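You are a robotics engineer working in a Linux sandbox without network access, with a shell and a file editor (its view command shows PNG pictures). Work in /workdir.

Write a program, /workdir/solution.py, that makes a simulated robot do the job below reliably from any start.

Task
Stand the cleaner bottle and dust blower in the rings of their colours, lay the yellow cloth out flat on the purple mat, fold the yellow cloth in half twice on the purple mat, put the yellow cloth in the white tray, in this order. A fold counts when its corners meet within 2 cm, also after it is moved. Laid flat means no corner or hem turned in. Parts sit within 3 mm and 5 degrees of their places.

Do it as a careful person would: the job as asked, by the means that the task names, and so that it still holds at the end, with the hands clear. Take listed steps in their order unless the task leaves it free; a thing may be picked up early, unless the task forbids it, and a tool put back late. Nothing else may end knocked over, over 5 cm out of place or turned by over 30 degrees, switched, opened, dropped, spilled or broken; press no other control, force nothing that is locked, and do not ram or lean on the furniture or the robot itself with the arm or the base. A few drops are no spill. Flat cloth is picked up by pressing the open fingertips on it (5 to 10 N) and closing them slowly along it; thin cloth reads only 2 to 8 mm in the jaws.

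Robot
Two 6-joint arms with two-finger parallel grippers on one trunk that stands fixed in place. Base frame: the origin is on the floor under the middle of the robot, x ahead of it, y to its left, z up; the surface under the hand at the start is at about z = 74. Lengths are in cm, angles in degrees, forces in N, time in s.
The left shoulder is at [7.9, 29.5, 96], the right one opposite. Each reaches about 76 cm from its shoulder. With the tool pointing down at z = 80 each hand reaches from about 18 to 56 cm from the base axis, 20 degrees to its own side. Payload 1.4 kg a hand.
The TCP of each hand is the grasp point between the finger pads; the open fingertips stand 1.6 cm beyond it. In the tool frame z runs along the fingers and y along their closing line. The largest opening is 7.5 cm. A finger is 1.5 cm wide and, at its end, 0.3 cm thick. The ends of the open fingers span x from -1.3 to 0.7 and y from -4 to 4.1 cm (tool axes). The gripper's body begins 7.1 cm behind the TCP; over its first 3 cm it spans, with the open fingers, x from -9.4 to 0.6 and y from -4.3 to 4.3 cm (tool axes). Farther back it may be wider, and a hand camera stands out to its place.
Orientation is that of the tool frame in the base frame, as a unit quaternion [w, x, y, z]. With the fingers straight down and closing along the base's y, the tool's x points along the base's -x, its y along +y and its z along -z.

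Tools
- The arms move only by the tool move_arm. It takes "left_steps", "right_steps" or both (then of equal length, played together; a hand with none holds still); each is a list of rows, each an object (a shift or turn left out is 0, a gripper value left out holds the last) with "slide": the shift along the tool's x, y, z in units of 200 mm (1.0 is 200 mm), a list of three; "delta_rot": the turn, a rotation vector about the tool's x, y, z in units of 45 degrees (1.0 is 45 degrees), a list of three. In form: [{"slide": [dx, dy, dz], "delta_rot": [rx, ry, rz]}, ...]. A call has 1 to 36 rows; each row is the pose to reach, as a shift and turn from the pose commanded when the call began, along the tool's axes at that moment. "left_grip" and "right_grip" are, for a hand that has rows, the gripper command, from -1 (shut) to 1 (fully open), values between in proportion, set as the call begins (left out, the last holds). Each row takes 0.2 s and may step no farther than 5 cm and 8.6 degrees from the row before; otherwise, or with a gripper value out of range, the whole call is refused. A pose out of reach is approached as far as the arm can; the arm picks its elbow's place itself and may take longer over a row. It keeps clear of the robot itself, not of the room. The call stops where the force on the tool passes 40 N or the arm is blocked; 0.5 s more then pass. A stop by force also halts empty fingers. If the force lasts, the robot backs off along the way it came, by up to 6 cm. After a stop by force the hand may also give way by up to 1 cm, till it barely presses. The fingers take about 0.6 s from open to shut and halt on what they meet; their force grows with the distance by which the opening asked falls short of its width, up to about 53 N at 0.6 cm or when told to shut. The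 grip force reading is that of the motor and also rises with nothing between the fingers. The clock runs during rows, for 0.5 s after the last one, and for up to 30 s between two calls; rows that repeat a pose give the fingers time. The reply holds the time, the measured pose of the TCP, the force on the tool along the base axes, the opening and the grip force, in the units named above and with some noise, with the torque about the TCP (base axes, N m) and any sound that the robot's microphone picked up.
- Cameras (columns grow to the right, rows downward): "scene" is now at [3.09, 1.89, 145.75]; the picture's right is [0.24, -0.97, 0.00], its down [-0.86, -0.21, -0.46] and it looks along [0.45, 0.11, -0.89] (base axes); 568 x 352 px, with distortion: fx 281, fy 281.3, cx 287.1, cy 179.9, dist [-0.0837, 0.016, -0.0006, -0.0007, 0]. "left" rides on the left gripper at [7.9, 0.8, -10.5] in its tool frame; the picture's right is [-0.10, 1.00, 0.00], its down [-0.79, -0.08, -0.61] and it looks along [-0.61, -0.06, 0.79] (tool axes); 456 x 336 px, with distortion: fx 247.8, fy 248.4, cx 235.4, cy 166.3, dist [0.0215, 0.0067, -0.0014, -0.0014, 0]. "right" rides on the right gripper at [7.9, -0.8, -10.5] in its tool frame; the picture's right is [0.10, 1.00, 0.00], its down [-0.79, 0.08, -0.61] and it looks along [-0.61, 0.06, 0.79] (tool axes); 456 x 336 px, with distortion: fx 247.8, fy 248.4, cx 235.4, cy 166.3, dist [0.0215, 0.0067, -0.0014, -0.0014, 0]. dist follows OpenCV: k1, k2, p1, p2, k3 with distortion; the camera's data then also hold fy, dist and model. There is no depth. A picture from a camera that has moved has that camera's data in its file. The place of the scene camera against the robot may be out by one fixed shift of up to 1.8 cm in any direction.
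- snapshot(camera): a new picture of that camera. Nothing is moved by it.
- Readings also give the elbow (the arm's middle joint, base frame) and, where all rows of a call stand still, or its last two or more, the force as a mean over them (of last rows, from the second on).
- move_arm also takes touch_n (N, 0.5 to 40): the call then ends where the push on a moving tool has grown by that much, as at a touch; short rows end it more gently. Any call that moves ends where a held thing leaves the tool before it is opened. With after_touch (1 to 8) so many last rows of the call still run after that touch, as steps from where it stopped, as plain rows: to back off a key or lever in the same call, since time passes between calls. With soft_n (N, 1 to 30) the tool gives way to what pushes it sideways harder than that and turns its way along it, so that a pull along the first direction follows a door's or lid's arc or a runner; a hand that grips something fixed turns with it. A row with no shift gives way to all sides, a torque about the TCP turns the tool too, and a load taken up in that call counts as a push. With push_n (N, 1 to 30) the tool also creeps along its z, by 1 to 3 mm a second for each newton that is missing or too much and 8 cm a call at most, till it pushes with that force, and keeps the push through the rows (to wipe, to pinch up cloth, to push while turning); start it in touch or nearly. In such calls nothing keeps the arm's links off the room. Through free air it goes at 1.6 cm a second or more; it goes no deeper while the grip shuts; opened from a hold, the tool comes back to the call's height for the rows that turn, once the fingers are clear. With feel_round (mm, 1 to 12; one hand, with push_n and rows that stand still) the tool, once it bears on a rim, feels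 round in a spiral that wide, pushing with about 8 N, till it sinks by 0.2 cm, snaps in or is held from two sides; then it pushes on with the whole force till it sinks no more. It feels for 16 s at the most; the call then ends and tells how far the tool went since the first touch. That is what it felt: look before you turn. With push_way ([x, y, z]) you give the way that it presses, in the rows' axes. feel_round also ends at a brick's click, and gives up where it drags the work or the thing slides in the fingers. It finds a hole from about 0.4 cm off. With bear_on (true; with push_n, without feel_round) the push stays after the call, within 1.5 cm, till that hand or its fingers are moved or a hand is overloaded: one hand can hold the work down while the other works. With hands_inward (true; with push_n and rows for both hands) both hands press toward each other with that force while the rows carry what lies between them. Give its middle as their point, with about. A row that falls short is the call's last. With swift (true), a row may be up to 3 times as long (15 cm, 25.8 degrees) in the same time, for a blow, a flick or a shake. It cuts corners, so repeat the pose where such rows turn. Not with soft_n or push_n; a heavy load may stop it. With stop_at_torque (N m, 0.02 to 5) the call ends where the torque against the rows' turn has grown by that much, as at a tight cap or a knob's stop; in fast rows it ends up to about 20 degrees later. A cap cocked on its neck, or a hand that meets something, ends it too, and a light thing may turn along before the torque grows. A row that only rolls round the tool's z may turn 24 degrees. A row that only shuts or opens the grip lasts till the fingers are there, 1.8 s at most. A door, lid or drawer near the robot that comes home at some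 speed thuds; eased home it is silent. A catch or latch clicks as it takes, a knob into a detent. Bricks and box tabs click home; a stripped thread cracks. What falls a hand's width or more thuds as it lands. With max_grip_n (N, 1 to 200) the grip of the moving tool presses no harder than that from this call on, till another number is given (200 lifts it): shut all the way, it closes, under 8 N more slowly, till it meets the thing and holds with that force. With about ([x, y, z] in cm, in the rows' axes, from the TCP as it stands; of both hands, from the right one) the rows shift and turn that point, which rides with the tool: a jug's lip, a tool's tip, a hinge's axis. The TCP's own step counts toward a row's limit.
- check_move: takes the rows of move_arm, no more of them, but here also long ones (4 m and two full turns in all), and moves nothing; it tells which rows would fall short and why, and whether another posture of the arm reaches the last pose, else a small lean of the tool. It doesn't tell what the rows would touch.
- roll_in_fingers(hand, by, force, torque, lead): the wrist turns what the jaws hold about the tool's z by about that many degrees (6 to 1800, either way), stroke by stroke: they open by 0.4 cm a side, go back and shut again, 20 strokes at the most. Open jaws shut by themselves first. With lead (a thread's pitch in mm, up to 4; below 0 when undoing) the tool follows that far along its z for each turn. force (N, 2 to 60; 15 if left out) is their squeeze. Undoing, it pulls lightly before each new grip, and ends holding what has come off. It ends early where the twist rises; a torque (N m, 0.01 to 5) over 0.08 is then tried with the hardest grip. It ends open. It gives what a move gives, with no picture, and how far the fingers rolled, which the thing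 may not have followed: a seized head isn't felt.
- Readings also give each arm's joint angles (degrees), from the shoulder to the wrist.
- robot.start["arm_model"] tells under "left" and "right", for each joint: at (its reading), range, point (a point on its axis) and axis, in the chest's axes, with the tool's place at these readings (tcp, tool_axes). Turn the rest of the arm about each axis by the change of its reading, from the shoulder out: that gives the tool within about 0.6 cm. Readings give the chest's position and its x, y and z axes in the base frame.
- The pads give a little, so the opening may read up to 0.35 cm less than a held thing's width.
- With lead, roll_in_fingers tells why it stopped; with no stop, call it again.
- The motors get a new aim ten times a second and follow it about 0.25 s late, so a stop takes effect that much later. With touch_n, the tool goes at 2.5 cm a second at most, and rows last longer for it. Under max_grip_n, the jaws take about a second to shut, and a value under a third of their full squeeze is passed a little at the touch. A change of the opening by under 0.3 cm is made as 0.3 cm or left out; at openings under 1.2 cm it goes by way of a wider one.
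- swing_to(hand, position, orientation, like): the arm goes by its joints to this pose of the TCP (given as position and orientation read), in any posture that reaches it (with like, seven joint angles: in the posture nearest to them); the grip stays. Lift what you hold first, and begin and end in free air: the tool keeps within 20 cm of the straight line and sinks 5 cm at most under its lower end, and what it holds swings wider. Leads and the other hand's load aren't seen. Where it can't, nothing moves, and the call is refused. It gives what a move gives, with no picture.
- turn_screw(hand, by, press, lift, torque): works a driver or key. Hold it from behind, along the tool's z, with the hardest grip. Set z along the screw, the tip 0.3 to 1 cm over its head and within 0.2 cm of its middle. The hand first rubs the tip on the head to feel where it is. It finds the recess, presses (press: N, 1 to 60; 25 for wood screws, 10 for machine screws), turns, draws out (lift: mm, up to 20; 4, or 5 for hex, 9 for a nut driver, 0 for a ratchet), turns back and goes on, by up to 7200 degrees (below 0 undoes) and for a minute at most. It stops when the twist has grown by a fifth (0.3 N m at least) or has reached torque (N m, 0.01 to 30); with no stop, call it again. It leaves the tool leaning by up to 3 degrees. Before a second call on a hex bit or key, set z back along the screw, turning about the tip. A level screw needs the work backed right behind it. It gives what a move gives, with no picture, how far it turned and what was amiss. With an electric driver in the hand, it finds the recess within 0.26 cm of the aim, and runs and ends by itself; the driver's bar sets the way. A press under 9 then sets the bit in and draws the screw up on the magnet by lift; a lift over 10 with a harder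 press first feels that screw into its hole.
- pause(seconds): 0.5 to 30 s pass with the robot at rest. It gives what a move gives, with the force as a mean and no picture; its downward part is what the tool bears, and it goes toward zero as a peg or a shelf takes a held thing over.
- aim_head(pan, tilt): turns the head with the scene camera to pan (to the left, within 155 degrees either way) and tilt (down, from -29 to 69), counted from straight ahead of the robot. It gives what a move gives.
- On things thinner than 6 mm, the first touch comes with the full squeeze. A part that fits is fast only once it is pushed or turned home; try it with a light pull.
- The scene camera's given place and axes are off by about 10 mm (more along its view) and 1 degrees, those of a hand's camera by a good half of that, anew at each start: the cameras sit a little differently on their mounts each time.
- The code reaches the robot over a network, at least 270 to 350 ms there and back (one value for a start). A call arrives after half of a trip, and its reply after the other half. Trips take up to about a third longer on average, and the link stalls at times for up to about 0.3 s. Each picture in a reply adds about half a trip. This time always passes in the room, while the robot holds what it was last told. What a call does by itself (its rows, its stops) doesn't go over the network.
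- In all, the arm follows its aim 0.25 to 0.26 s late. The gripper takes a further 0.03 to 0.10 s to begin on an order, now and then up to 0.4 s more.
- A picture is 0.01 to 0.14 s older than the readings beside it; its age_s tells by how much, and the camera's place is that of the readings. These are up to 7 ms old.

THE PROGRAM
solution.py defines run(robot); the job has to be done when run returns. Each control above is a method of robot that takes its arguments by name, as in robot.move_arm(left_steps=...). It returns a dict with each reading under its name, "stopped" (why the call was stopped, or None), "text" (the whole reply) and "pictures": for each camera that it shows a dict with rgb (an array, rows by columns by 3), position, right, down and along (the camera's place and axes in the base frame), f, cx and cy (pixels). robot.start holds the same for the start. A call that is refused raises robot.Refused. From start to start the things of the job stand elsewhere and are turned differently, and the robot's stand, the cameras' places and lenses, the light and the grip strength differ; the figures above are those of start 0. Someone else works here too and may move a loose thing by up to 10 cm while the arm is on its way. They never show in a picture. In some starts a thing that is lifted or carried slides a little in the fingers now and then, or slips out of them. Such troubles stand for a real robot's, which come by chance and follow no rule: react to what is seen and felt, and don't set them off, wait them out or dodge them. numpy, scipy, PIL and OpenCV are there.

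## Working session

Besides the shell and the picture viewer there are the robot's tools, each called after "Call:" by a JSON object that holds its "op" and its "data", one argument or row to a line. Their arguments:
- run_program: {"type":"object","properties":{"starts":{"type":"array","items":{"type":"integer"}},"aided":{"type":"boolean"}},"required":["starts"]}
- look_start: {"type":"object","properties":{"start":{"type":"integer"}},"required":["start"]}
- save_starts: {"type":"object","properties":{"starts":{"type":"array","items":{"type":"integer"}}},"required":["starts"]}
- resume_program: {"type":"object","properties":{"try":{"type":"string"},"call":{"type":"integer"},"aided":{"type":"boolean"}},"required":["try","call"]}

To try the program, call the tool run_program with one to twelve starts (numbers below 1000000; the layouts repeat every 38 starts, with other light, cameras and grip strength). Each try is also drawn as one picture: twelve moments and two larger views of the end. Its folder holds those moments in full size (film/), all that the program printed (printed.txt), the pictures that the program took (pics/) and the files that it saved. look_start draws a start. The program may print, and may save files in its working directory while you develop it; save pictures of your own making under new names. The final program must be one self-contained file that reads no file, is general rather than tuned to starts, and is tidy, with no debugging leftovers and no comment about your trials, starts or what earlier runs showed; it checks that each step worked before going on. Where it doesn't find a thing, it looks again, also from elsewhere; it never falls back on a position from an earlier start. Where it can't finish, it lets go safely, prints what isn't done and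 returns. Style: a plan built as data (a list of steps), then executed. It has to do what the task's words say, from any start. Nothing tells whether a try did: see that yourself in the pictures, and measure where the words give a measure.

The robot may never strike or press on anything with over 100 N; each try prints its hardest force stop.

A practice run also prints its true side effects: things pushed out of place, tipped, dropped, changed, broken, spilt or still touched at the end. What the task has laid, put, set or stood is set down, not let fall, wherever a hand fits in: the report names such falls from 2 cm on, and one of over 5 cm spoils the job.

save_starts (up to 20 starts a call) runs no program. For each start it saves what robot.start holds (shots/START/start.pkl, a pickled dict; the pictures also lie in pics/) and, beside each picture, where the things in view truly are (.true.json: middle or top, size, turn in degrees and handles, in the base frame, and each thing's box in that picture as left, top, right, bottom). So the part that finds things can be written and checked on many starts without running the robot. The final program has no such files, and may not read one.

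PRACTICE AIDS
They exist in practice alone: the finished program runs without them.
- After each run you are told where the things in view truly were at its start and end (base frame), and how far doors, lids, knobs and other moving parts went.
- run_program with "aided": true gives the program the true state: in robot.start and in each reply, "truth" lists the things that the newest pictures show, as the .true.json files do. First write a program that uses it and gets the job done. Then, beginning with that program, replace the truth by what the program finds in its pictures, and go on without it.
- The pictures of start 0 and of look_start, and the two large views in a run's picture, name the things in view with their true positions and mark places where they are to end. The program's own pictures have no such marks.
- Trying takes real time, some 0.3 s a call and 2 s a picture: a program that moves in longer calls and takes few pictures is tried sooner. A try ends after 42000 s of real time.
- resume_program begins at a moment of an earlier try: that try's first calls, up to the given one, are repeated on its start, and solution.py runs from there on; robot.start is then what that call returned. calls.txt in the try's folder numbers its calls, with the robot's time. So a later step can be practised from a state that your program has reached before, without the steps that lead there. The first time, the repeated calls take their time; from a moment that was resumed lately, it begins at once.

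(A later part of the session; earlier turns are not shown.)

```bash
cd /workdir && wc -l src/*.py && cat src/80_cloth.py
```

```text
   245 src/10_geometry.py
   145 src/20_rig.py
   176 src/30_survey.py
   208 src/40_things.py
   172 src/50_sheet.py
   180 src/60_job.py
   309 src/70_stand.py
   485 src/80_cloth.py
   252 src/85_fold.py
    41 src/90_plan.py
  2213 total


# ---------------------------------------------------------------- handling the cloth

PINCH = 4.0             # the opening from which the cloth is pinched up
TIP_DEPTH = 3.5         # from a corner to the middle of a pinch that has both fingers on the cloth
GATHER = 4.7            # the opening from which a line across the cloth is pinched up
CLOSING = (3.8, 2.9, 2.0, 1.2, 0.6, 0)      # the openings by which the fingers close on that line
FIRM = 9                # the push that keeps both fingertips from slipping on the cloth
ROUNDS = 70             # how often the cloth is laid down anew or mended at most, till it lies flat
SQUARE = SIDE / 2 * np.array([(-1, -1), (1, -1), (1, 1), (-1, 1)])
NEAR, FAR, LEFT, RIGHT = [3, 0], [2, 1], [2, 3], [0, 1]     # the corners that the left and the right hand take for a hem
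BLUNT = 1.3             # how far the outline may stay from a corner of a flat cloth
FLAP = 2.7              # a corner that is turned in by less than this does not fall out by its weight
MARGIN = 8.0            # from a hem to the line by which the cloth is laid down
EMPTY = 0.08            # the opening under which the jaws hold nothing


class Draper:
    """Pinches up the cloth, carries it over the mat and lets go of it."""

    def __init__(self, worker):
        self.worker = worker
        self.rig, self.survey, self.arms = worker.rig, worker.survey, worker.arms
        self.held = set()

    def survey_bench(self):
        """Looks at the cloth and chooses the line along which it is laid: before the robot, on the mat, clear of the tray."""
        view = self.worker.overview()
        self.worker.locate_tray(view)
        x, y = self.survey.to_mat(np.mean([arm.linkage.base for arm in self.arms.values()], 0))
        tray = self.survey.to_mat(self.worker.tray[0])[1] - TRAY[1] / 2
        middle = min(np.clip(y, -4.5, 2), tray - SIDE / 2 - 2)
        self.origin = np.array([x - 6, middle])
        self.near = -MAT[0] / 2 - self.origin[0]
        self.wall, self.mat_side, self.robot_line, self.tray_side = np.array([-52, -MAT[1] / 2, y, tray]) - middle
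        return Sheet(view, self.survey)

    def spot(self, ahead, aside):
        return self.survey.from_mat(self.origin + [ahead, aside])

    def on_bench(self, point):
        return self.survey.to_mat(point) - self.origin

    def on_mat(self, points):
        """Whether points lie on the mat or, where the tray leaves too little of it free, just beside it."""
        ahead, aside = self.on_bench(points).T
        return ahead.min() > self.near and aside.min() > min(self.mat_side, -SIDE / 2 - 2.4) and aside.max() < self.tray_side - 0.5

    def above(self, point, height, axes):
        """Fingertips at a height over a point."""
        return at(point, self.worker.table + height), axes

    def tips(self, hand, ahead, aside, height, yaw, lean=8, tilt=0):
        """Fingertips over a spot of the bench, tilted its forward way; the yaw counts from there, as far as the wrist turns."""
        spot = self.spot(ahead, aside)
        way = self.arms[hand].bearing_to(spot)
        axes = facing(way + np.clip(wrap(self.survey.mat_yaw + yaw - way), -105, 105), lean)
        return self.above(spot, height, turn(at(heading(self.survey.mat_yaw - 90), 0) * tilt) @ axes)

    def touching(self, point, axes, height):
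        """The tool's pose that has the fingertips at a height over a point."""
        return at(point, self.worker.table + height) - TIP * axes[:, 2], axes

    def place_of(self, hand):
        return self.worker.tips(hand)[0][:2]

    def fingertips(self, hand):
        position, axes = self.arms[hand].pose
        return position + TIP * axes[:, 2]

    def height(self, hand):
        return self.fingertips(hand)[2] - self.worker.table

    def sheet(self, camera="scene", height=0.2):
        return Sheet(self.survey.look(camera), self.survey, height)

    def postures(self, hand, point, ridge, twists=(0, 12, -12, 25, -25)):
        """Ways to pinch at a point, facing along the ridge that is to rise, the best first: merit and the tool's axes."""
        options = []
        for twist in twists:
            for lean in (-20, -8, 0, 8, 16, 24, 31, 38, 44):
                axes = facing(bearing(ridge) + twist, lean)
                margin = self.worker.margin(hand, [self.touching(point, axes, height) for height in (0, 7)])
                options.append((min(margin, 1.5) - 0.03 * abs(wrap(twist, 180)) - 0.01 * abs(lean - 8), axes))
        return sorted(options, key=lambda option: -option[0])

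    def pair_postures(self, points, ridges, **wishes):
        """Merit and axes of the best way for both hands to pinch at once."""
        options = [[(merit, axes, self.arms[hand].balls(self.touching(points[hand], axes, 0)))
                    for merit, axes in self.postures(hand, points[hand], ridges[hand], **wishes)[:14]] for hand in HANDS]
        pairs = [((a[0], b[0], min(room_between(a[2], b[2]) - ARMS_APART - 2, 1.5)), a[1], b[1]) for a in options[0] for b in options[1]]
        merits, *axes = max(pairs, key=lambda pair: 2 * min(pair[0]) + sum(pair[0]))
        return min(merits), dict(zip(HANDS, axes))

    def hover(self, points, axes, height=6.0, opening=PINCH):
        """Brings the fingers over their points, the nearer one first unless the other hand is in its way."""
        goals = {hand: self.touching(point, axes[hand], height) for hand, point in points.items()}
        for hand in sorted(goals, key=lambda hand: (self.worker.margin(hand, [goals[hand]]) < 0, goals[hand][0][0])):
            if not self.worker.travel(hand, goals[hand], opening=opening, hold=1, max_grip_n=200):
                raise Setback("the hands do not get at the yellow cloth")

    def bear_down(self, hands, force, shifts=None, step=0.8, **options):
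        """Keeps the fingertips pressed on the table, at rest or while they slide."""
        down = unit(np.mean([self.arms[hand].told[1].T @ -UP for hand in hands], 0))
        self.rig.move({hand: shifted(self.arms[hand].goal, at(shifts[hand], 0) if shifts else 0) for hand in hands},
                      step=step, push_n=force, push_way=down.tolist(), **options)

    def settle(self, hands, force):
        """Lowers the fingertips till they bear on what is under them."""
        for _ in range(4):
            before = {hand: self.height(hand) for hand in hands}
            self.bear_down(hands, force, hold=3)
            if all(before[hand] - self.height(hand) < 0.3 for hand in hands):
                return

    def press(self, points, axes, force, stack=0.0):
        """Sets the fingertips down on the cloth."""
        for height, step in ((2.4, 2), (0.7, 0.8)):
            self.rig.move({hand: self.touching(points[hand], axes[hand], stack + height) for hand in points}, step=step, exact=True)
        self.settle(points, force)

    def slide(self, shifts, force=4, step=0.8):
        """Slides the pressed fingertips, and the top layer of the cloth with them; friction makes the arms trail their command."""
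        goals = {hand: self.fingertips(hand)[:2] + shift for hand, shift in shifts.items()}
        ways, ahead = {hand: unit(shift) for hand, shift in shifts.items()}, {hand: -length(shift) for hand, shift in shifts.items()}
        for share in (1, 0.6, 0.6, 0.6, 0.6, 0.6, 0.6, 0.6):
            rests = {hand: (goal - self.fingertips(hand)[:2]) @ ways[hand] for hand, goal in goals.items()}
            rests = {hand: max(share * rest, 0.3) for hand, rest in rests.items() if rest > 0.15 and ahead[hand] < 2.5}
            if not rests:
                break
            self.bear_down(rests, force, {hand: rest * ways[hand] for hand, rest in rests.items()}, step, hold=1)
            ahead.update({hand: ahead[hand] + rest for hand, rest in rests.items()})
        self.bear_down(ways, force, {hand: -0.6 * max(ahead[hand], 0) * way for hand, way in ways.items()})

    def gather(self, hands, openings, force=FIRM):
        """Closes the pressed fingertips along the cloth, from one opening to the next."""
        places = {hand: self.fingertips(hand)[:2] for hand in hands}
        for opening in openings:
            shifts = {hand: 1.5 * (place - self.fingertips(hand)[:2]) for hand, place in places.items()}
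            self.bear_down(hands, force, shifts, hold=1 if opening else 5, opening=opening)

    def pinch(self, points, axes, openings=(0,), force=7):
        """Presses the open fingertips on the cloth and closes them along it; where that leaves them empty, once more."""
        for push in (force, FIRM):
            self.press(points, axes, push)
            self.gather(points, openings, push)
            self.held.update(points)
            if not self.worker.sweep({hand: [self.above(self.place_of(hand), 1.8, axes[hand])] for hand in points}, step=1):
                self.rig.grip(points, 0)
            points = {hand: points[hand] for hand in points if self.arms[hand].gap < EMPTY}
            if not points:
                return
            self.held.difference_update(points)
            self.rig.grip(points, PINCH + 1)
        raise Setback("the fingers came up empty")

    def pinch_line(self, points, axes):
        """Pinches up a line across the flat cloth with both hands, slowly, so that one even ridge rises."""
        self.hover(points, axes, 4, GATHER)
        self.pinch(points, axes, CLOSING, FIRM)

    def carry(self, ways, **options):
        if not self.worker.sweep(ways, **options) or any(self.arms[hand].gap < EMPTY for hand in self.held):
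            raise Setback("the yellow cloth did not come along")

    def rise(self, hands, height=8.0):
        self.held.difference_update(hands)
        self.worker.sweep({hand: [shifted(self.worker.tips(hand), up * UP) for up in (1.5, height)] for hand in hands})

    def lower(self, hands, height):
        self.worker.sweep({hand: [self.above(self.place_of(hand), height, self.worker.tips(hand)[1])] for hand in hands},
                          step=0.6, exact=True)

    def release(self, *hands):
        """Lets go just over the table, so that no fold is pressed into the cloth."""
        self.lower(hands, 1.2)
        self.rig.grip(hands, PINCH)
        self.rise(hands)

    def put_down(self):
        """Lays down whatever the hands still hold, and gets them clear of it."""
        holding = [hand for hand in HANDS if hand in self.held and self.arms[hand].gap >= EMPTY]
        for hand in HANDS:
            if hand not in holding and not self.worker.is_parked(hand):
                self.rig.grip([hand], PINCH)
                self.rise([hand], max(2, 10 - self.height(hand)))
                self.worker.park(hand)
        if holding:
            middle = self.on_bench(np.mean([self.place_of(hand) for hand in holding], 0))
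            shift = self.spot(*np.clip(middle, (32, self.wall + 28), (52, self.tray_side - 18))) - self.spot(*middle)
            self.worker.sweep({hand: [self.above(self.place_of(hand) + shift, height, self.worker.tips(hand)[1])
                                      for height in (max(self.height(hand), 7), 2)] for hand in holding})
            self.release(*holding)
        self.held.clear()


class Spreader(Draper):
    """Lays the cloth out flat. A fold that is pressed stays in it, so corners are left to hang and to trail."""

    def middle(self):
        return self.on_bench((self.place_of("left") + self.place_of("right")) / 2)

    def apart(self):
        return length(self.place_of("left") - self.place_of("right"))

    def carry_pair(self, stations, yaws, **options):
        """Carries the cloth between both hands; a station gives ahead, aside, height, their distance and their tilt."""
        self.carry({hand: [self.tips(hand, ahead, aside + SIGN[hand] * span / 2, height, yaw, tilt=tilt)
                           for ahead, aside, height, span, tilt in stations] for hand, yaw in zip(HANDS, yaws)}, **options)

    def take(self, hand, point, axes):
        self.hover({hand: point}, {hand: axes})
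        self.pinch({hand: point}, {hand: axes})

    def take_heap(self, hand, sheet, attempt):
        """Pinches the heap well inside its outline, if the hand gets there."""
        for point in sheet.inner_points()[attempt % 3::3]:
            merit, axes = self.postures(hand, point, heading(self.arms[hand].bearing_to(point) - 20))[0]
            if merit > 0.5:
                self.take(hand, point, axes)
                return True
        return False

    def take_tip(self, tip, inward):
        """Pinches a tip of the outline with the right hand, facing out of the cloth, after a look from close by."""
        merit, axes = self.postures("right", tip + TIP_DEPTH * inward, -inward, (0, 12, -12, 25, -25, 40, -40))[0]
        if merit < -0.5:
            raise Setback("no hand gets at the yellow cloth")
        self.hover({"right": tip + TIP_DEPTH * inward}, {"right": axes}, 5)
        self.pinch({"right": self.sheet("right").tip_near(tip, -inward) + TIP_DEPTH * inward}, {"right": axes})

    def fetch(self):
        """Lifts the cloth with the left hand and lays it where the right one gets at it."""
        here = self.on_bench(self.place_of("left"))
        self.carry({"left": [self.tips("left", *here, 20, -20), self.tips("left", 34, min(here[1], 12), 46, -30),
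                             self.tips("left", 34, 6, 30, -30), self.tips("left", 36, -10, 3, -40)]})
        self.release("left")

    def trail(self):
        """Lets the cloth hang from the right hand and trails it over the bench; a corner ends farthest from the hand."""
        start = np.array([38.0, min(self.tray_side - 11, 17)])
        yaw = -math.degrees(math.asin(min((start[1] - self.wall - 14) / 52, 1)))
        start[0] -= 14 * heading(yaw)[0]
        here = self.on_bench(self.place_of("right"))
        self.carry({"right": [shifted(self.worker.tips("right"), 9 * UP), self.tips("right", *(here + start) / 2, 36, 0, 25),
                              self.tips("right", *start, 51, yaw, 35)]}, step=2.8, hold=4)
        self.carry({"right": [self.tips("right", *(start + far * heading(yaw)), height, yaw, lean)
                              for far, height, lean in ((7, 45, 35), (41, 8, 15), (52, 2.5, 8))]})

    def change_ends(self, sheet):
        """Lets go of the trailed cloth and pinches its farthest tip instead."""
        tip, inward, _ = sheet.corner(length(sheet.points - self.place_of("right")).argmax())
        self.release("right")
        self.take_tip(tip, inward)

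    def take_shoulder(self, failed):
        """Trails the cloth till it is as long as its diagonal, so that a corner is held, and pinches it with the left hand too."""
        for _ in range(5):
            self.trail()
            sheet = self.sheet()
            if length(sheet.points - self.place_of("right")).max() > DIAGONAL - 9:
                taken = self.take_second(self.shoulders(sheet), failed)
                if taken:
                    return failed + taken
            self.change_ends(sheet)
            failed = []
        raise Setback("no corner of the yellow cloth is to be found")

    def shoulders(self, sheet):
        """Places for the left hand where the trailed cloth is widest, about a hem's length from the right one, with their merit."""
        held, found = self.place_of("right"), []
        distances = length(sheet.points - held)
        for side in (1, -1):
            way = side * left_of(unit(sheet.points[distances.argmax()] - held))
            shoulder = sheet.points[np.where((distances > 25) & (distances < SIDE), sheet.points @ way, -np.inf).argmax()]
            found.append((min((shoulder - held) @ way, 10), shoulder - 2.4 * way + 1.5 * unit(held - shoulder)))
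        return found

    def next_corners(self, sheet):
        """Places for the left hand at a corner that lies at the near end of a hem from the right one, with their merit."""
        held, found = self.place_of("right"), []
        for index in sheet.tips():
            tip, _, angle = sheet.corner(index)
            if 27 < length(tip - held) < SIDE + 1 and angle < 120 and self.on_bench(tip)[0] < self.on_bench(held)[0] - 18:
                found.append((-self.on_bench(tip)[1] / 5, sheet.side_grip(index, held, -1, 5.5)[0]))
        return found

    def take_second(self, places, failed=()):
        """Pinches the best of some places with the left hand, facing the right one, but none where that has failed; gives the place."""
        options = [(worth, point, *self.postures("left", point, self.place_of("right") - point)[0]) for worth, point in places
                   if all(length(point - known) > 5 for known in failed)]
        options = [(worth + 3 * merit, point, axes) for worth, point, merit, axes in options if merit > -0.5]
        if options:
            _, point, axes = max(options, key=lambda option: option[0])
            self.take("left", point, axes)
            return [point]
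        return []

    def lay_roughly(self):
        """Hangs the cloth up between both hands and lays it down away from the robot; the left hand lets go."""
        span, yaws = self.apart() + 0.5, (-80, -60)
        near, aside = max(self.near + 2, 25), min(self.tray_side - 12 - span / 2, 0)
        pivot, shares = self.place_of("right"), np.array([0.33, 0.67, 1])
        ways = self.survey.mat_yaw + 110 + (1 - shares) * wrap(bearing(self.place_of("left") - pivot) - self.survey.mat_yaw - 110)
        self.carry({hand: [self.above(pivot + reach * heading(way), 12 * share, self.worker.tips(hand)[1]) for way, share in zip(ways, shares)]
                    for hand, reach in zip(HANDS, (span - 1, 0))})
        self.carry_pair([(near + 3, aside, 39, span - 0.5, 0), (near, aside, 37, span, 0)], yaws, hold=4)
        self.carry_pair([(near + 1, aside, 33, span, 0), (near + 27, aside, 7, span, 15), (61, aside, 2, span - 0.3, 20)], yaws)
        self.release("left")
        self.worker.park("left")

    def open_out(self, sheet, attempt):
        """Gets a corner of the heap into the right hand and lays the cloth down by that and a second place, till a hem lies clean."""
        if not self.take_heap("right", sheet, attempt):
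            if not self.take_heap("left", sheet, attempt):
                raise Setback("no hand gets at the yellow cloth")
            return self.fetch()
        places, failed = [], []
        for tries in range(6):
            if not self.take_second(places):
                failed = self.take_shoulder(failed)
            self.lay_roughly()
            sheet = self.sheet()
            if any(flaw < 2.2 + 0.4 * tries and way < 0 for flaw, way, _ in self.hems_of(sheet)):
                break
            places = self.next_corners(sheet)
        self.release("right")

    def hems_of(self, sheet):
        """Stretches of the outline that may be the near or the far hem, the cleanest first: flaw, the way out across it, its ends."""
        tips, found = sheet.tips(), []
        for ends in itertools.permutations(tips, 2):
            chord = np.diff(self.on_bench(sheet.points[list(ends)]), axis=0)[0]
            if 26 < length(chord) < SIDE + 2 and abs(unit(chord)[1]) > 0.7 and sheet.bulge(*ends) < 6:
                angles = sum(max(abs(sheet.corner(index)[2] - 95) - 15, 0) for index in ends)
                found.append((max(SIDE - 2 - length(chord), 0) + max(sheet.bulge(*ends) - 1.6, 0) + angles / 10, np.sign(chord[1]), ends))
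        return sorted(found)

    def lay(self, way, margin, flip):
        """Hangs the cloth up by a line near a hem and lays it down that way, away from the robot or toward it.

        The hands go back as the margin lands, so that its hem trails too; this leaves a pleat behind it."""
        span, leaf, drag, yaws = min(self.apart() + 2, SIDE - 2.5), SIDE - margin, margin + 3, (-90, 90)
        free = max(self.near + 19.5, 44.8) - way * SIDE / 2
        end, tilt = free + way * (leaf - 0.55 * drag), 33 * way
        back = end - 0.58 * margin * way
        lifted = [(*(self.middle() - [6 * way * (-1) ** flip, 0]), 12, self.apart(), 0)]
        self.carry_pair(lifted + [(free + 4.5 * way, 0, leaf + 3, span, 0), (free - 4.5 * way, 0, leaf + 2, span, 0)], yaws, hold=3)
        self.carry_pair([(free - 3.5 * way, 0, leaf - 1.5, span, 0), (free + way * (leaf - drag - 2.5), 0, drag + 1, span, tilt),
                         (end, 0, drag, span, tilt)], yaws, step=1.8)
        self.carry_pair([(end, 0, margin - 0.5, span, tilt), (back, 0, margin - 4.5, span, tilt), (back, 0, 2.2, span, tilt)], yaws, step=1.2)
        self.rig.grip(HANDS, 3)
        self.worker.sweep({hand: [shifted(self.worker.tips(hand), at(-2 * way * heading(self.survey.mat_yaw), 2.5))] for hand in HANDS})
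        self.rise(HANDS)

    def lay_by_hem(self, sheet, lays):
        """Lays the cloth down anew by the cleanest hem that the hands get at, and draws that hem to its place.

        A small flap that could not be stroked out lies underneath, so then the cloth is turned over."""
        options = []
        for flaw, way, ends in self.hems_of(sheet)[:4]:
            grips = [sheet.side_grip(index, sheet.points[far], side, MARGIN) for index, far, side in zip(ends, ends[::-1], (-1, 1))]
            points = {hand: point for hand, (point, _) in zip(HANDS, grips[::-int(way)])}
            merit, axes = self.pair_postures(points, {hand: points[other(hand)] - points[hand] for hand in HANDS}, twists=(0, 12, -12))
            if merit > 0 and flaw < 6:
                options.append((flaw + 0.2 * way + 0.5 * lays.count(way), way, np.mean([margin for _, margin in grips]), points, axes))
        if not options:
            return False
        _, way, margin, points, axes = min(options, key=lambda option: option[0])
        flip = bool(lays) and sheet.share > 0.9 and BLUNT < Quad(sheet, self.survey.mat_yaw).blunt.max() < FLAP
        way *= (-1) ** flip
        lays.append(way)
        self.pinch_line(points, axes)
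        self.lay(way, margin, flip)
        self.stretch(Quad(self.survey_bench(), self.survey.mat_yaw), FAR if way > 0 else NEAR)
        return True

    def square_for(self, tips, pair):
        """The corners of the flat cloth in a good place, as near as can be to most of these tips; a near or far pair hardly counts."""
        model, trust = SQUARE @ [1, 1j], np.array([0.01 if k in pair and pair in (NEAR, FAR) else 1 for k in range(4)])
        tips, weights = self.on_bench(tips) @ [1, 1j], trust
        for _ in range(12):
            middle, centre = np.average([tips, model], 1, weights)
            spin = np.exp(1j * np.clip(np.angle(weights @ ((tips - middle) * np.conj(model - centre))), -0.13, 0.13))
            square = middle + (model - centre) * spin
            weights = trust / np.maximum(np.abs(square - tips), 0.4)
        square = np.c_[square.real, square.imag]
        square += np.minimum([66, min(self.tray_side - 1.5, SIDE / 2 + 4)] - square.max(0), 0)
        square += np.maximum([max(self.near + 1.2, 24), max(self.mat_side + 1, -SIDE / 2 - 4)] - square.min(0), 0)
        return np.array([self.spot(*corner) for corner in square])

    def stretch(self, quad, pair):
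        """Presses on two corners and draws them taut and then to where they belong, which pulls the pleats out."""
        square = self.square_for(quad.tips, pair)
        outward = unit(square - square.mean(0))[pair]
        beyond = np.maximum(((quad.tips - quad.corners)[pair] * outward).sum(1, keepdims=True), 0)
        points, shifts = quad.tips[pair] - (1.85 + np.minimum(beyond, 0.8)) * outward, (square - quad.tips)[pair] + 0.5 * outward
        ends = dict(zip(HANDS, points + shifts))
        merit, axes = self.pair_postures(ends, {hand: end - self.arms[hand].linkage.base for hand, end in ends.items()},
                                         twists=(0, 25, -25, 50, -50))
        if merit < 0:
            return False
        self.hover(dict(zip(HANDS, points)), axes, 5, 0)
        self.press(dict(zip(HANDS, points)), axes, 4, 0.3)
        along = unit(points[0] - points[1])
        taut = np.outer(shifts @ along, along)
        for part in (taut, shifts - taut):
            self.slide(dict(zip(HANDS, part)))
        self.rise(HANDS, 6)
        return True

    def smooth(self, quad, k):
        """Pins the cloth with one fingertip and strokes a corner out with the other by opening the hand."""
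        hand, corner, out = HANDS[k < 2], quad.corners[k], -unit(quad.hems(k).sum(0))
        merit, axes = self.postures(hand, corner - 3 * out, left_of(out), (0, 15, -15, 30, -30, 180, 165, -165, 150, -150))[0]
        if merit < 0:
            return False
        way = unit(axes[:2, 1]) * np.sign(axes[:2, 1] @ out)
        axes = turn(at(left_of(way), 0) * -2) @ axes
        start = corner - 6.8 * way - 0.7 * np.clip(-8 * axes[2, 0], -1, 1) * axes[:2, 0]
        self.hover({hand: start}, {hand: axes}, 4, 0)
        self.press({hand: start}, {hand: axes}, 5)
        for opening in (2.5, 5, JAWS):
            self.bear_down([hand], 5, {hand: start + opening / 2 * way - self.fingertips(hand)[:2]}, 0.7, hold=1, opening=opening)
        self.rise([hand], 5)
        return True

    def remedies(self, quad, lays):
        """What may be done about the flaws of a cloth that lies open, each with how much it promises."""
        short = SIDE - length(np.roll(quad.tips, -1, 0) - quad.tips)
        if short.max() > 15 or quad.blunt.max() > 4:
            return []
        found = [(2 * blunt, self.smooth, k) for k, blunt in enumerate(quad.blunt) if BLUNT < blunt and (blunt < FLAP or lays > 2)]
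        for pair in (NEAR, FAR, LEFT, RIGHT):
            square = self.square_for(quad.tips, pair)
            needs = (square - quad.tips)[pair]
            gain = (needs * unit(square - square.mean(0))[pair]).sum() + 0.5 * length(needs).sum()
            gain += SIDE - length(np.subtract(*quad.tips[pair]))
            if gain > 2 and quad.blunt[pair].max() < FLAP and (pair in (NEAR, FAR) or min(short[0], short[2]) < 5):
                found.append((gain - 2, self.stretch, pair))
        return found

    def mend(self, sheet, lays, tried):
        """Tries the best remedy; one that has been tried is tried again only if the cloth has since come to lie more open."""
        quad = Quad(sheet, self.survey.mat_yaw)
        for _, act, place in sorted(self.remedies(quad, lays), key=lambda remedy: -remedy[0]):
            if sheet.share > tried.get((act, str(place)), 0) + 0.04:
                tried[act, str(place)] = sheet.share
                if act(quad, place):
                    return True
        return False

    def is_flat(self, sheet):
        """Whether the cloth lies flat on the mat, where it can be folded."""
        quad = Quad(sheet, self.survey.mat_yaw)
        ahead, aside = self.on_bench(quad.middle)
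        return (quad.measures(SIDE, SIDE, 1.1) and quad.ragged < 1.0 and quad.blunt.max() < BLUNT and self.on_mat(quad.corners) and
                40 < ahead < 51 and abs(aside) < 4.5 and abs(wrap(bearing(quad.ahead) - self.survey.mat_yaw)) < 12)

    def within_reach(self):
        """Whether each hand gets at its side of the place where the cloth is to lie."""
        return all(length(self.spot(45, sign * SIDE / 2) - self.arms[hand].linkage.base) < 55 for hand, sign in SIGN.items())

    def spread(self):
        """Opens the heap, lays it down by a hem and mends what is left, till the cloth lies flat."""
        heaps, lays, tried = 0, [], {}
        for _ in range(ROUNDS):
            try:
                sheet = self.survey_bench()
                if not self.within_reach():
                    raise Trouble("the mat is out of one hand's reach")
                if self.is_flat(sheet):
                    return
                if self.rig.time_used > 1:
                    break
                if lays and sheet.share > 0.6 and self.mend(sheet, len(lays), tried):
                    continue
                tried = {}
                if not (sheet.share > 0.6 and len(lays) < 4 and self.lay_by_hem(sheet, lays)):
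                    heaps, lays = heaps + 1, []
                    self.open_out(sheet, heaps - 1)
            except Setback:
                self.put_down()
        raise Trouble("the yellow cloth does not lie flat")
```

```bash
cd /workdir && cat dev/e106.py && cat dev/seq.sh && bash dev/seq.sh 153
```

```text
def _saved(name):
    def f(s, r, *a): save_state(s.worker, '%s%d' % (name, len(LOG)))
    return f
after(Folder, 'fold_once', _saved('strip')); after(Folder, 'fold_twice', _saved('packet'))
after(Spreader, 'lay_roughly', lambda s, r: TAG.__setitem__(0, 'rough'))
after(Spreader, 'trail', lambda s, r: TAG.__setitem__(0, 'trail'))
after(Spreader, 'lay', lambda s, r, *a: TAG.__setitem__(0, 'zed'))
after(Spreader, 'stretch', lambda s, r, *a: TAG.__setitem__(0, 'stretched'))
after(Spreader, 'smooth', lambda s, r, *a: TAG.__setitem__(0, 'smoothed'))
_spread = Spreader.spread
def spread(s):
    try: _spread(s)
    except Trouble: s.is_flat(s.survey_bench()); raise
Spreader.spread = spread
run = guarded(whole)

CAP = [5500, 4700]; T0 = time.monotonic(); AGAIN = [True]
def wall(): return time.monotonic() - T0
def _cap(s, *a):
    if isinstance(s, Spreader) and wall() > CAP[0] - 600: raise Trouble('time cap')
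before(Spreader, 'open_out', _cap); before(Spreader, 'trail', _cap)
def _cap1(s, *a):
    if wall() > CAP[0] - 350: raise Trouble('time cap')
before(Spreader, 'lay_by_hem', _cap1)
def _cap2(s, *a):
    if wall() > CAP[0]: raise Trouble('time cap')
before(Spreader, 'mend', _cap2)
def _cap3(s, *a):
    if wall() > CAP[0] + 600: raise Trouble('time cap')
before(Folder, 'slide_upper', _cap3)
def _again(s):
    dbg('== ATTEMPT t=%.0f wall %.0f used %.2f' % (now(), wall(), s.rig.time_used))
    if wall() > CAP[1]: raise Trouble('time cap')
before(Spreader, 'spread', _again)
_check = Folder.check_corners
def check_corners(s, quad, top, leeway):
    ok = False
    try: _check(s, quad, top, leeway); ok = True
    finally: dbg('== %s %s seen %.2f sides %s skew %.2f t=%.0f' % ('TRAY' if leeway > 1 else 'FOLD', 'ok' if ok else 'BAD', SEEN[0], quad.sides.round(1), s.skew, now()))
    if leeway > 1 and AGAIN[0] and wall() < CAP[1] - 300: raise Setback('again')
Folder.check_corners = check_corners
_carry2 = Folder.carry
def carry(s, ways, **k):
    f = sys._getframe(1); had = list(PEEKS)
    PEEKS.clear()
    try: _carry2(s, ways, **k)
    finally: PEEKS.extend(had)
    if f.f_code.co_name == 'fold' and had and f.f_locals['tilt'] and k['hold'] == 1:
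        dbg('   apart told %.2f is %.2f' % (length(s.place_of('left') - s.place_of('right')), length((s.fingertips('left') - s.fingertips('right'))[:2])), hands_text(s))
        peek('carried'); packet('carried', bearing(f.f_locals['way']))
Folder.carry = carry
#!/bin/bash
for d in /workdir/runs/$1_start*; do echo -n "s${d##*start}: "; grep -h "^\[[0-9]*\] -- \(trail\|lay\|open_out\|stretch\|smooth\|fetch\|fold_once\)\|flat?\|SETBACK" $d/dbg.txt | sed -E 's/^\[([0-9]+)\] +(-- )?//; s/flat\? (True|False) share 0?([0-9.]+).*/\2/; s/^trail.*/t/; s/^lay_roughly.*/r/; s/^open_out.*t=/O@/; s/^lay \(-1.*False.*/L-/; s/^lay \(1.*False.*/L+/; s/^lay \(.*True.*/Lf/; s/^stretch.*done.*/s/; s/^smooth.*done.*/m/; s/.*NOT REACHED.*/x/; s/^fold_once.*t=/FOLD@/; s/^!! SETBACK.*/!/' | tr '\n' ' '; echo; done
s13: .26 O@269 t t r r t r t r r t r .51 O@664 t t r .62 L+ s .36 O@906 t t t r t r r .78 L+ s .46 O@1282 t .25 
s26: .25 O@171 t t t t r r .87 L- s .80 s .77 s .99 FOLD@631 ! .39 O@874 t t r t r r t r r t t r .37 O@1326 t .23 
s27: .26 O@175 t t t r .77 L- s .77 s .88 s .96 s .99 FOLD@560 ! .26 O@829 t t r r t r t t r .78 L- ! .55 O@1279 t t t t r r .83 .83 
s29: .22 O@160 t t r .79 L- s .98 s 1.00 FOLD@406 ! .26 O@589 t t t t r .79 L- s .98 s .99 s 1.00 m 1.00 FOLD@1008 ! .27 O@1224 t t t t r t r .33 
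s30: .21 O@169 t t t t t ! .16 O@410 t t r r t r r .83 L- s .67 s .73 s 1.00 FOLD@853 ! .26 O@1082 t r t t ! .15 O@1214 t t r r .61 
s31: .24 O@182 t t r t r .91 L- s 1.01 FOLD@465 ! .26 O@734 t t t r .72 L- s .75 L- ! .36 O@1092 t t t r .75 L+ s .35 O@1379 .33 
s32: .25 O@171 t t r r t r t t r .35 O@509 t ! .16 O@544 t ! .14 O@574 t t t t r t r t r t r t t r .76 L- s .98 s 1.00 FOLD@1203 
s33: .24 O@174 t t r r .86 L- s .61 s .62 s 1.01 FOLD@510 ! .27 O@763 t t r .84 L- s .98 s 1.00 FOLD@1014 ! .25 O@1200 t t t r r .91 L- s .74 L+ s .78 s .96 s 1.00 FOLD@1680 ! 
s34: .27 O@186 t t r .92 L- s .84 s .88 s 1.00 FOLD@503 ! .26 O@750 t t r r t r r .81 L- ! .51 O@1121 t t r t r t r r .53 .53 
s35: .24 O@165 t t r .91 L- s .93 s 1.01 FOLD@430 ! .26 O@637 t t t r r r .84 L+ s .58 O@984 t t r t r t t r t r t .34 
s36: .24 O@285 t t r .68 L- s .99 FOLD@515 ! .25 O@854 t t r .80 L- s .88 s .94 s .99 FOLD@1148 ! .33 O@1503 t t t .34 
s37: .30 O@179 t t r r t r .58 O@419 t t r r t r r r t r .46 O@811 t t t t r .65 L- s .98 s .99 m .98 FOLD@1200 ! 
```

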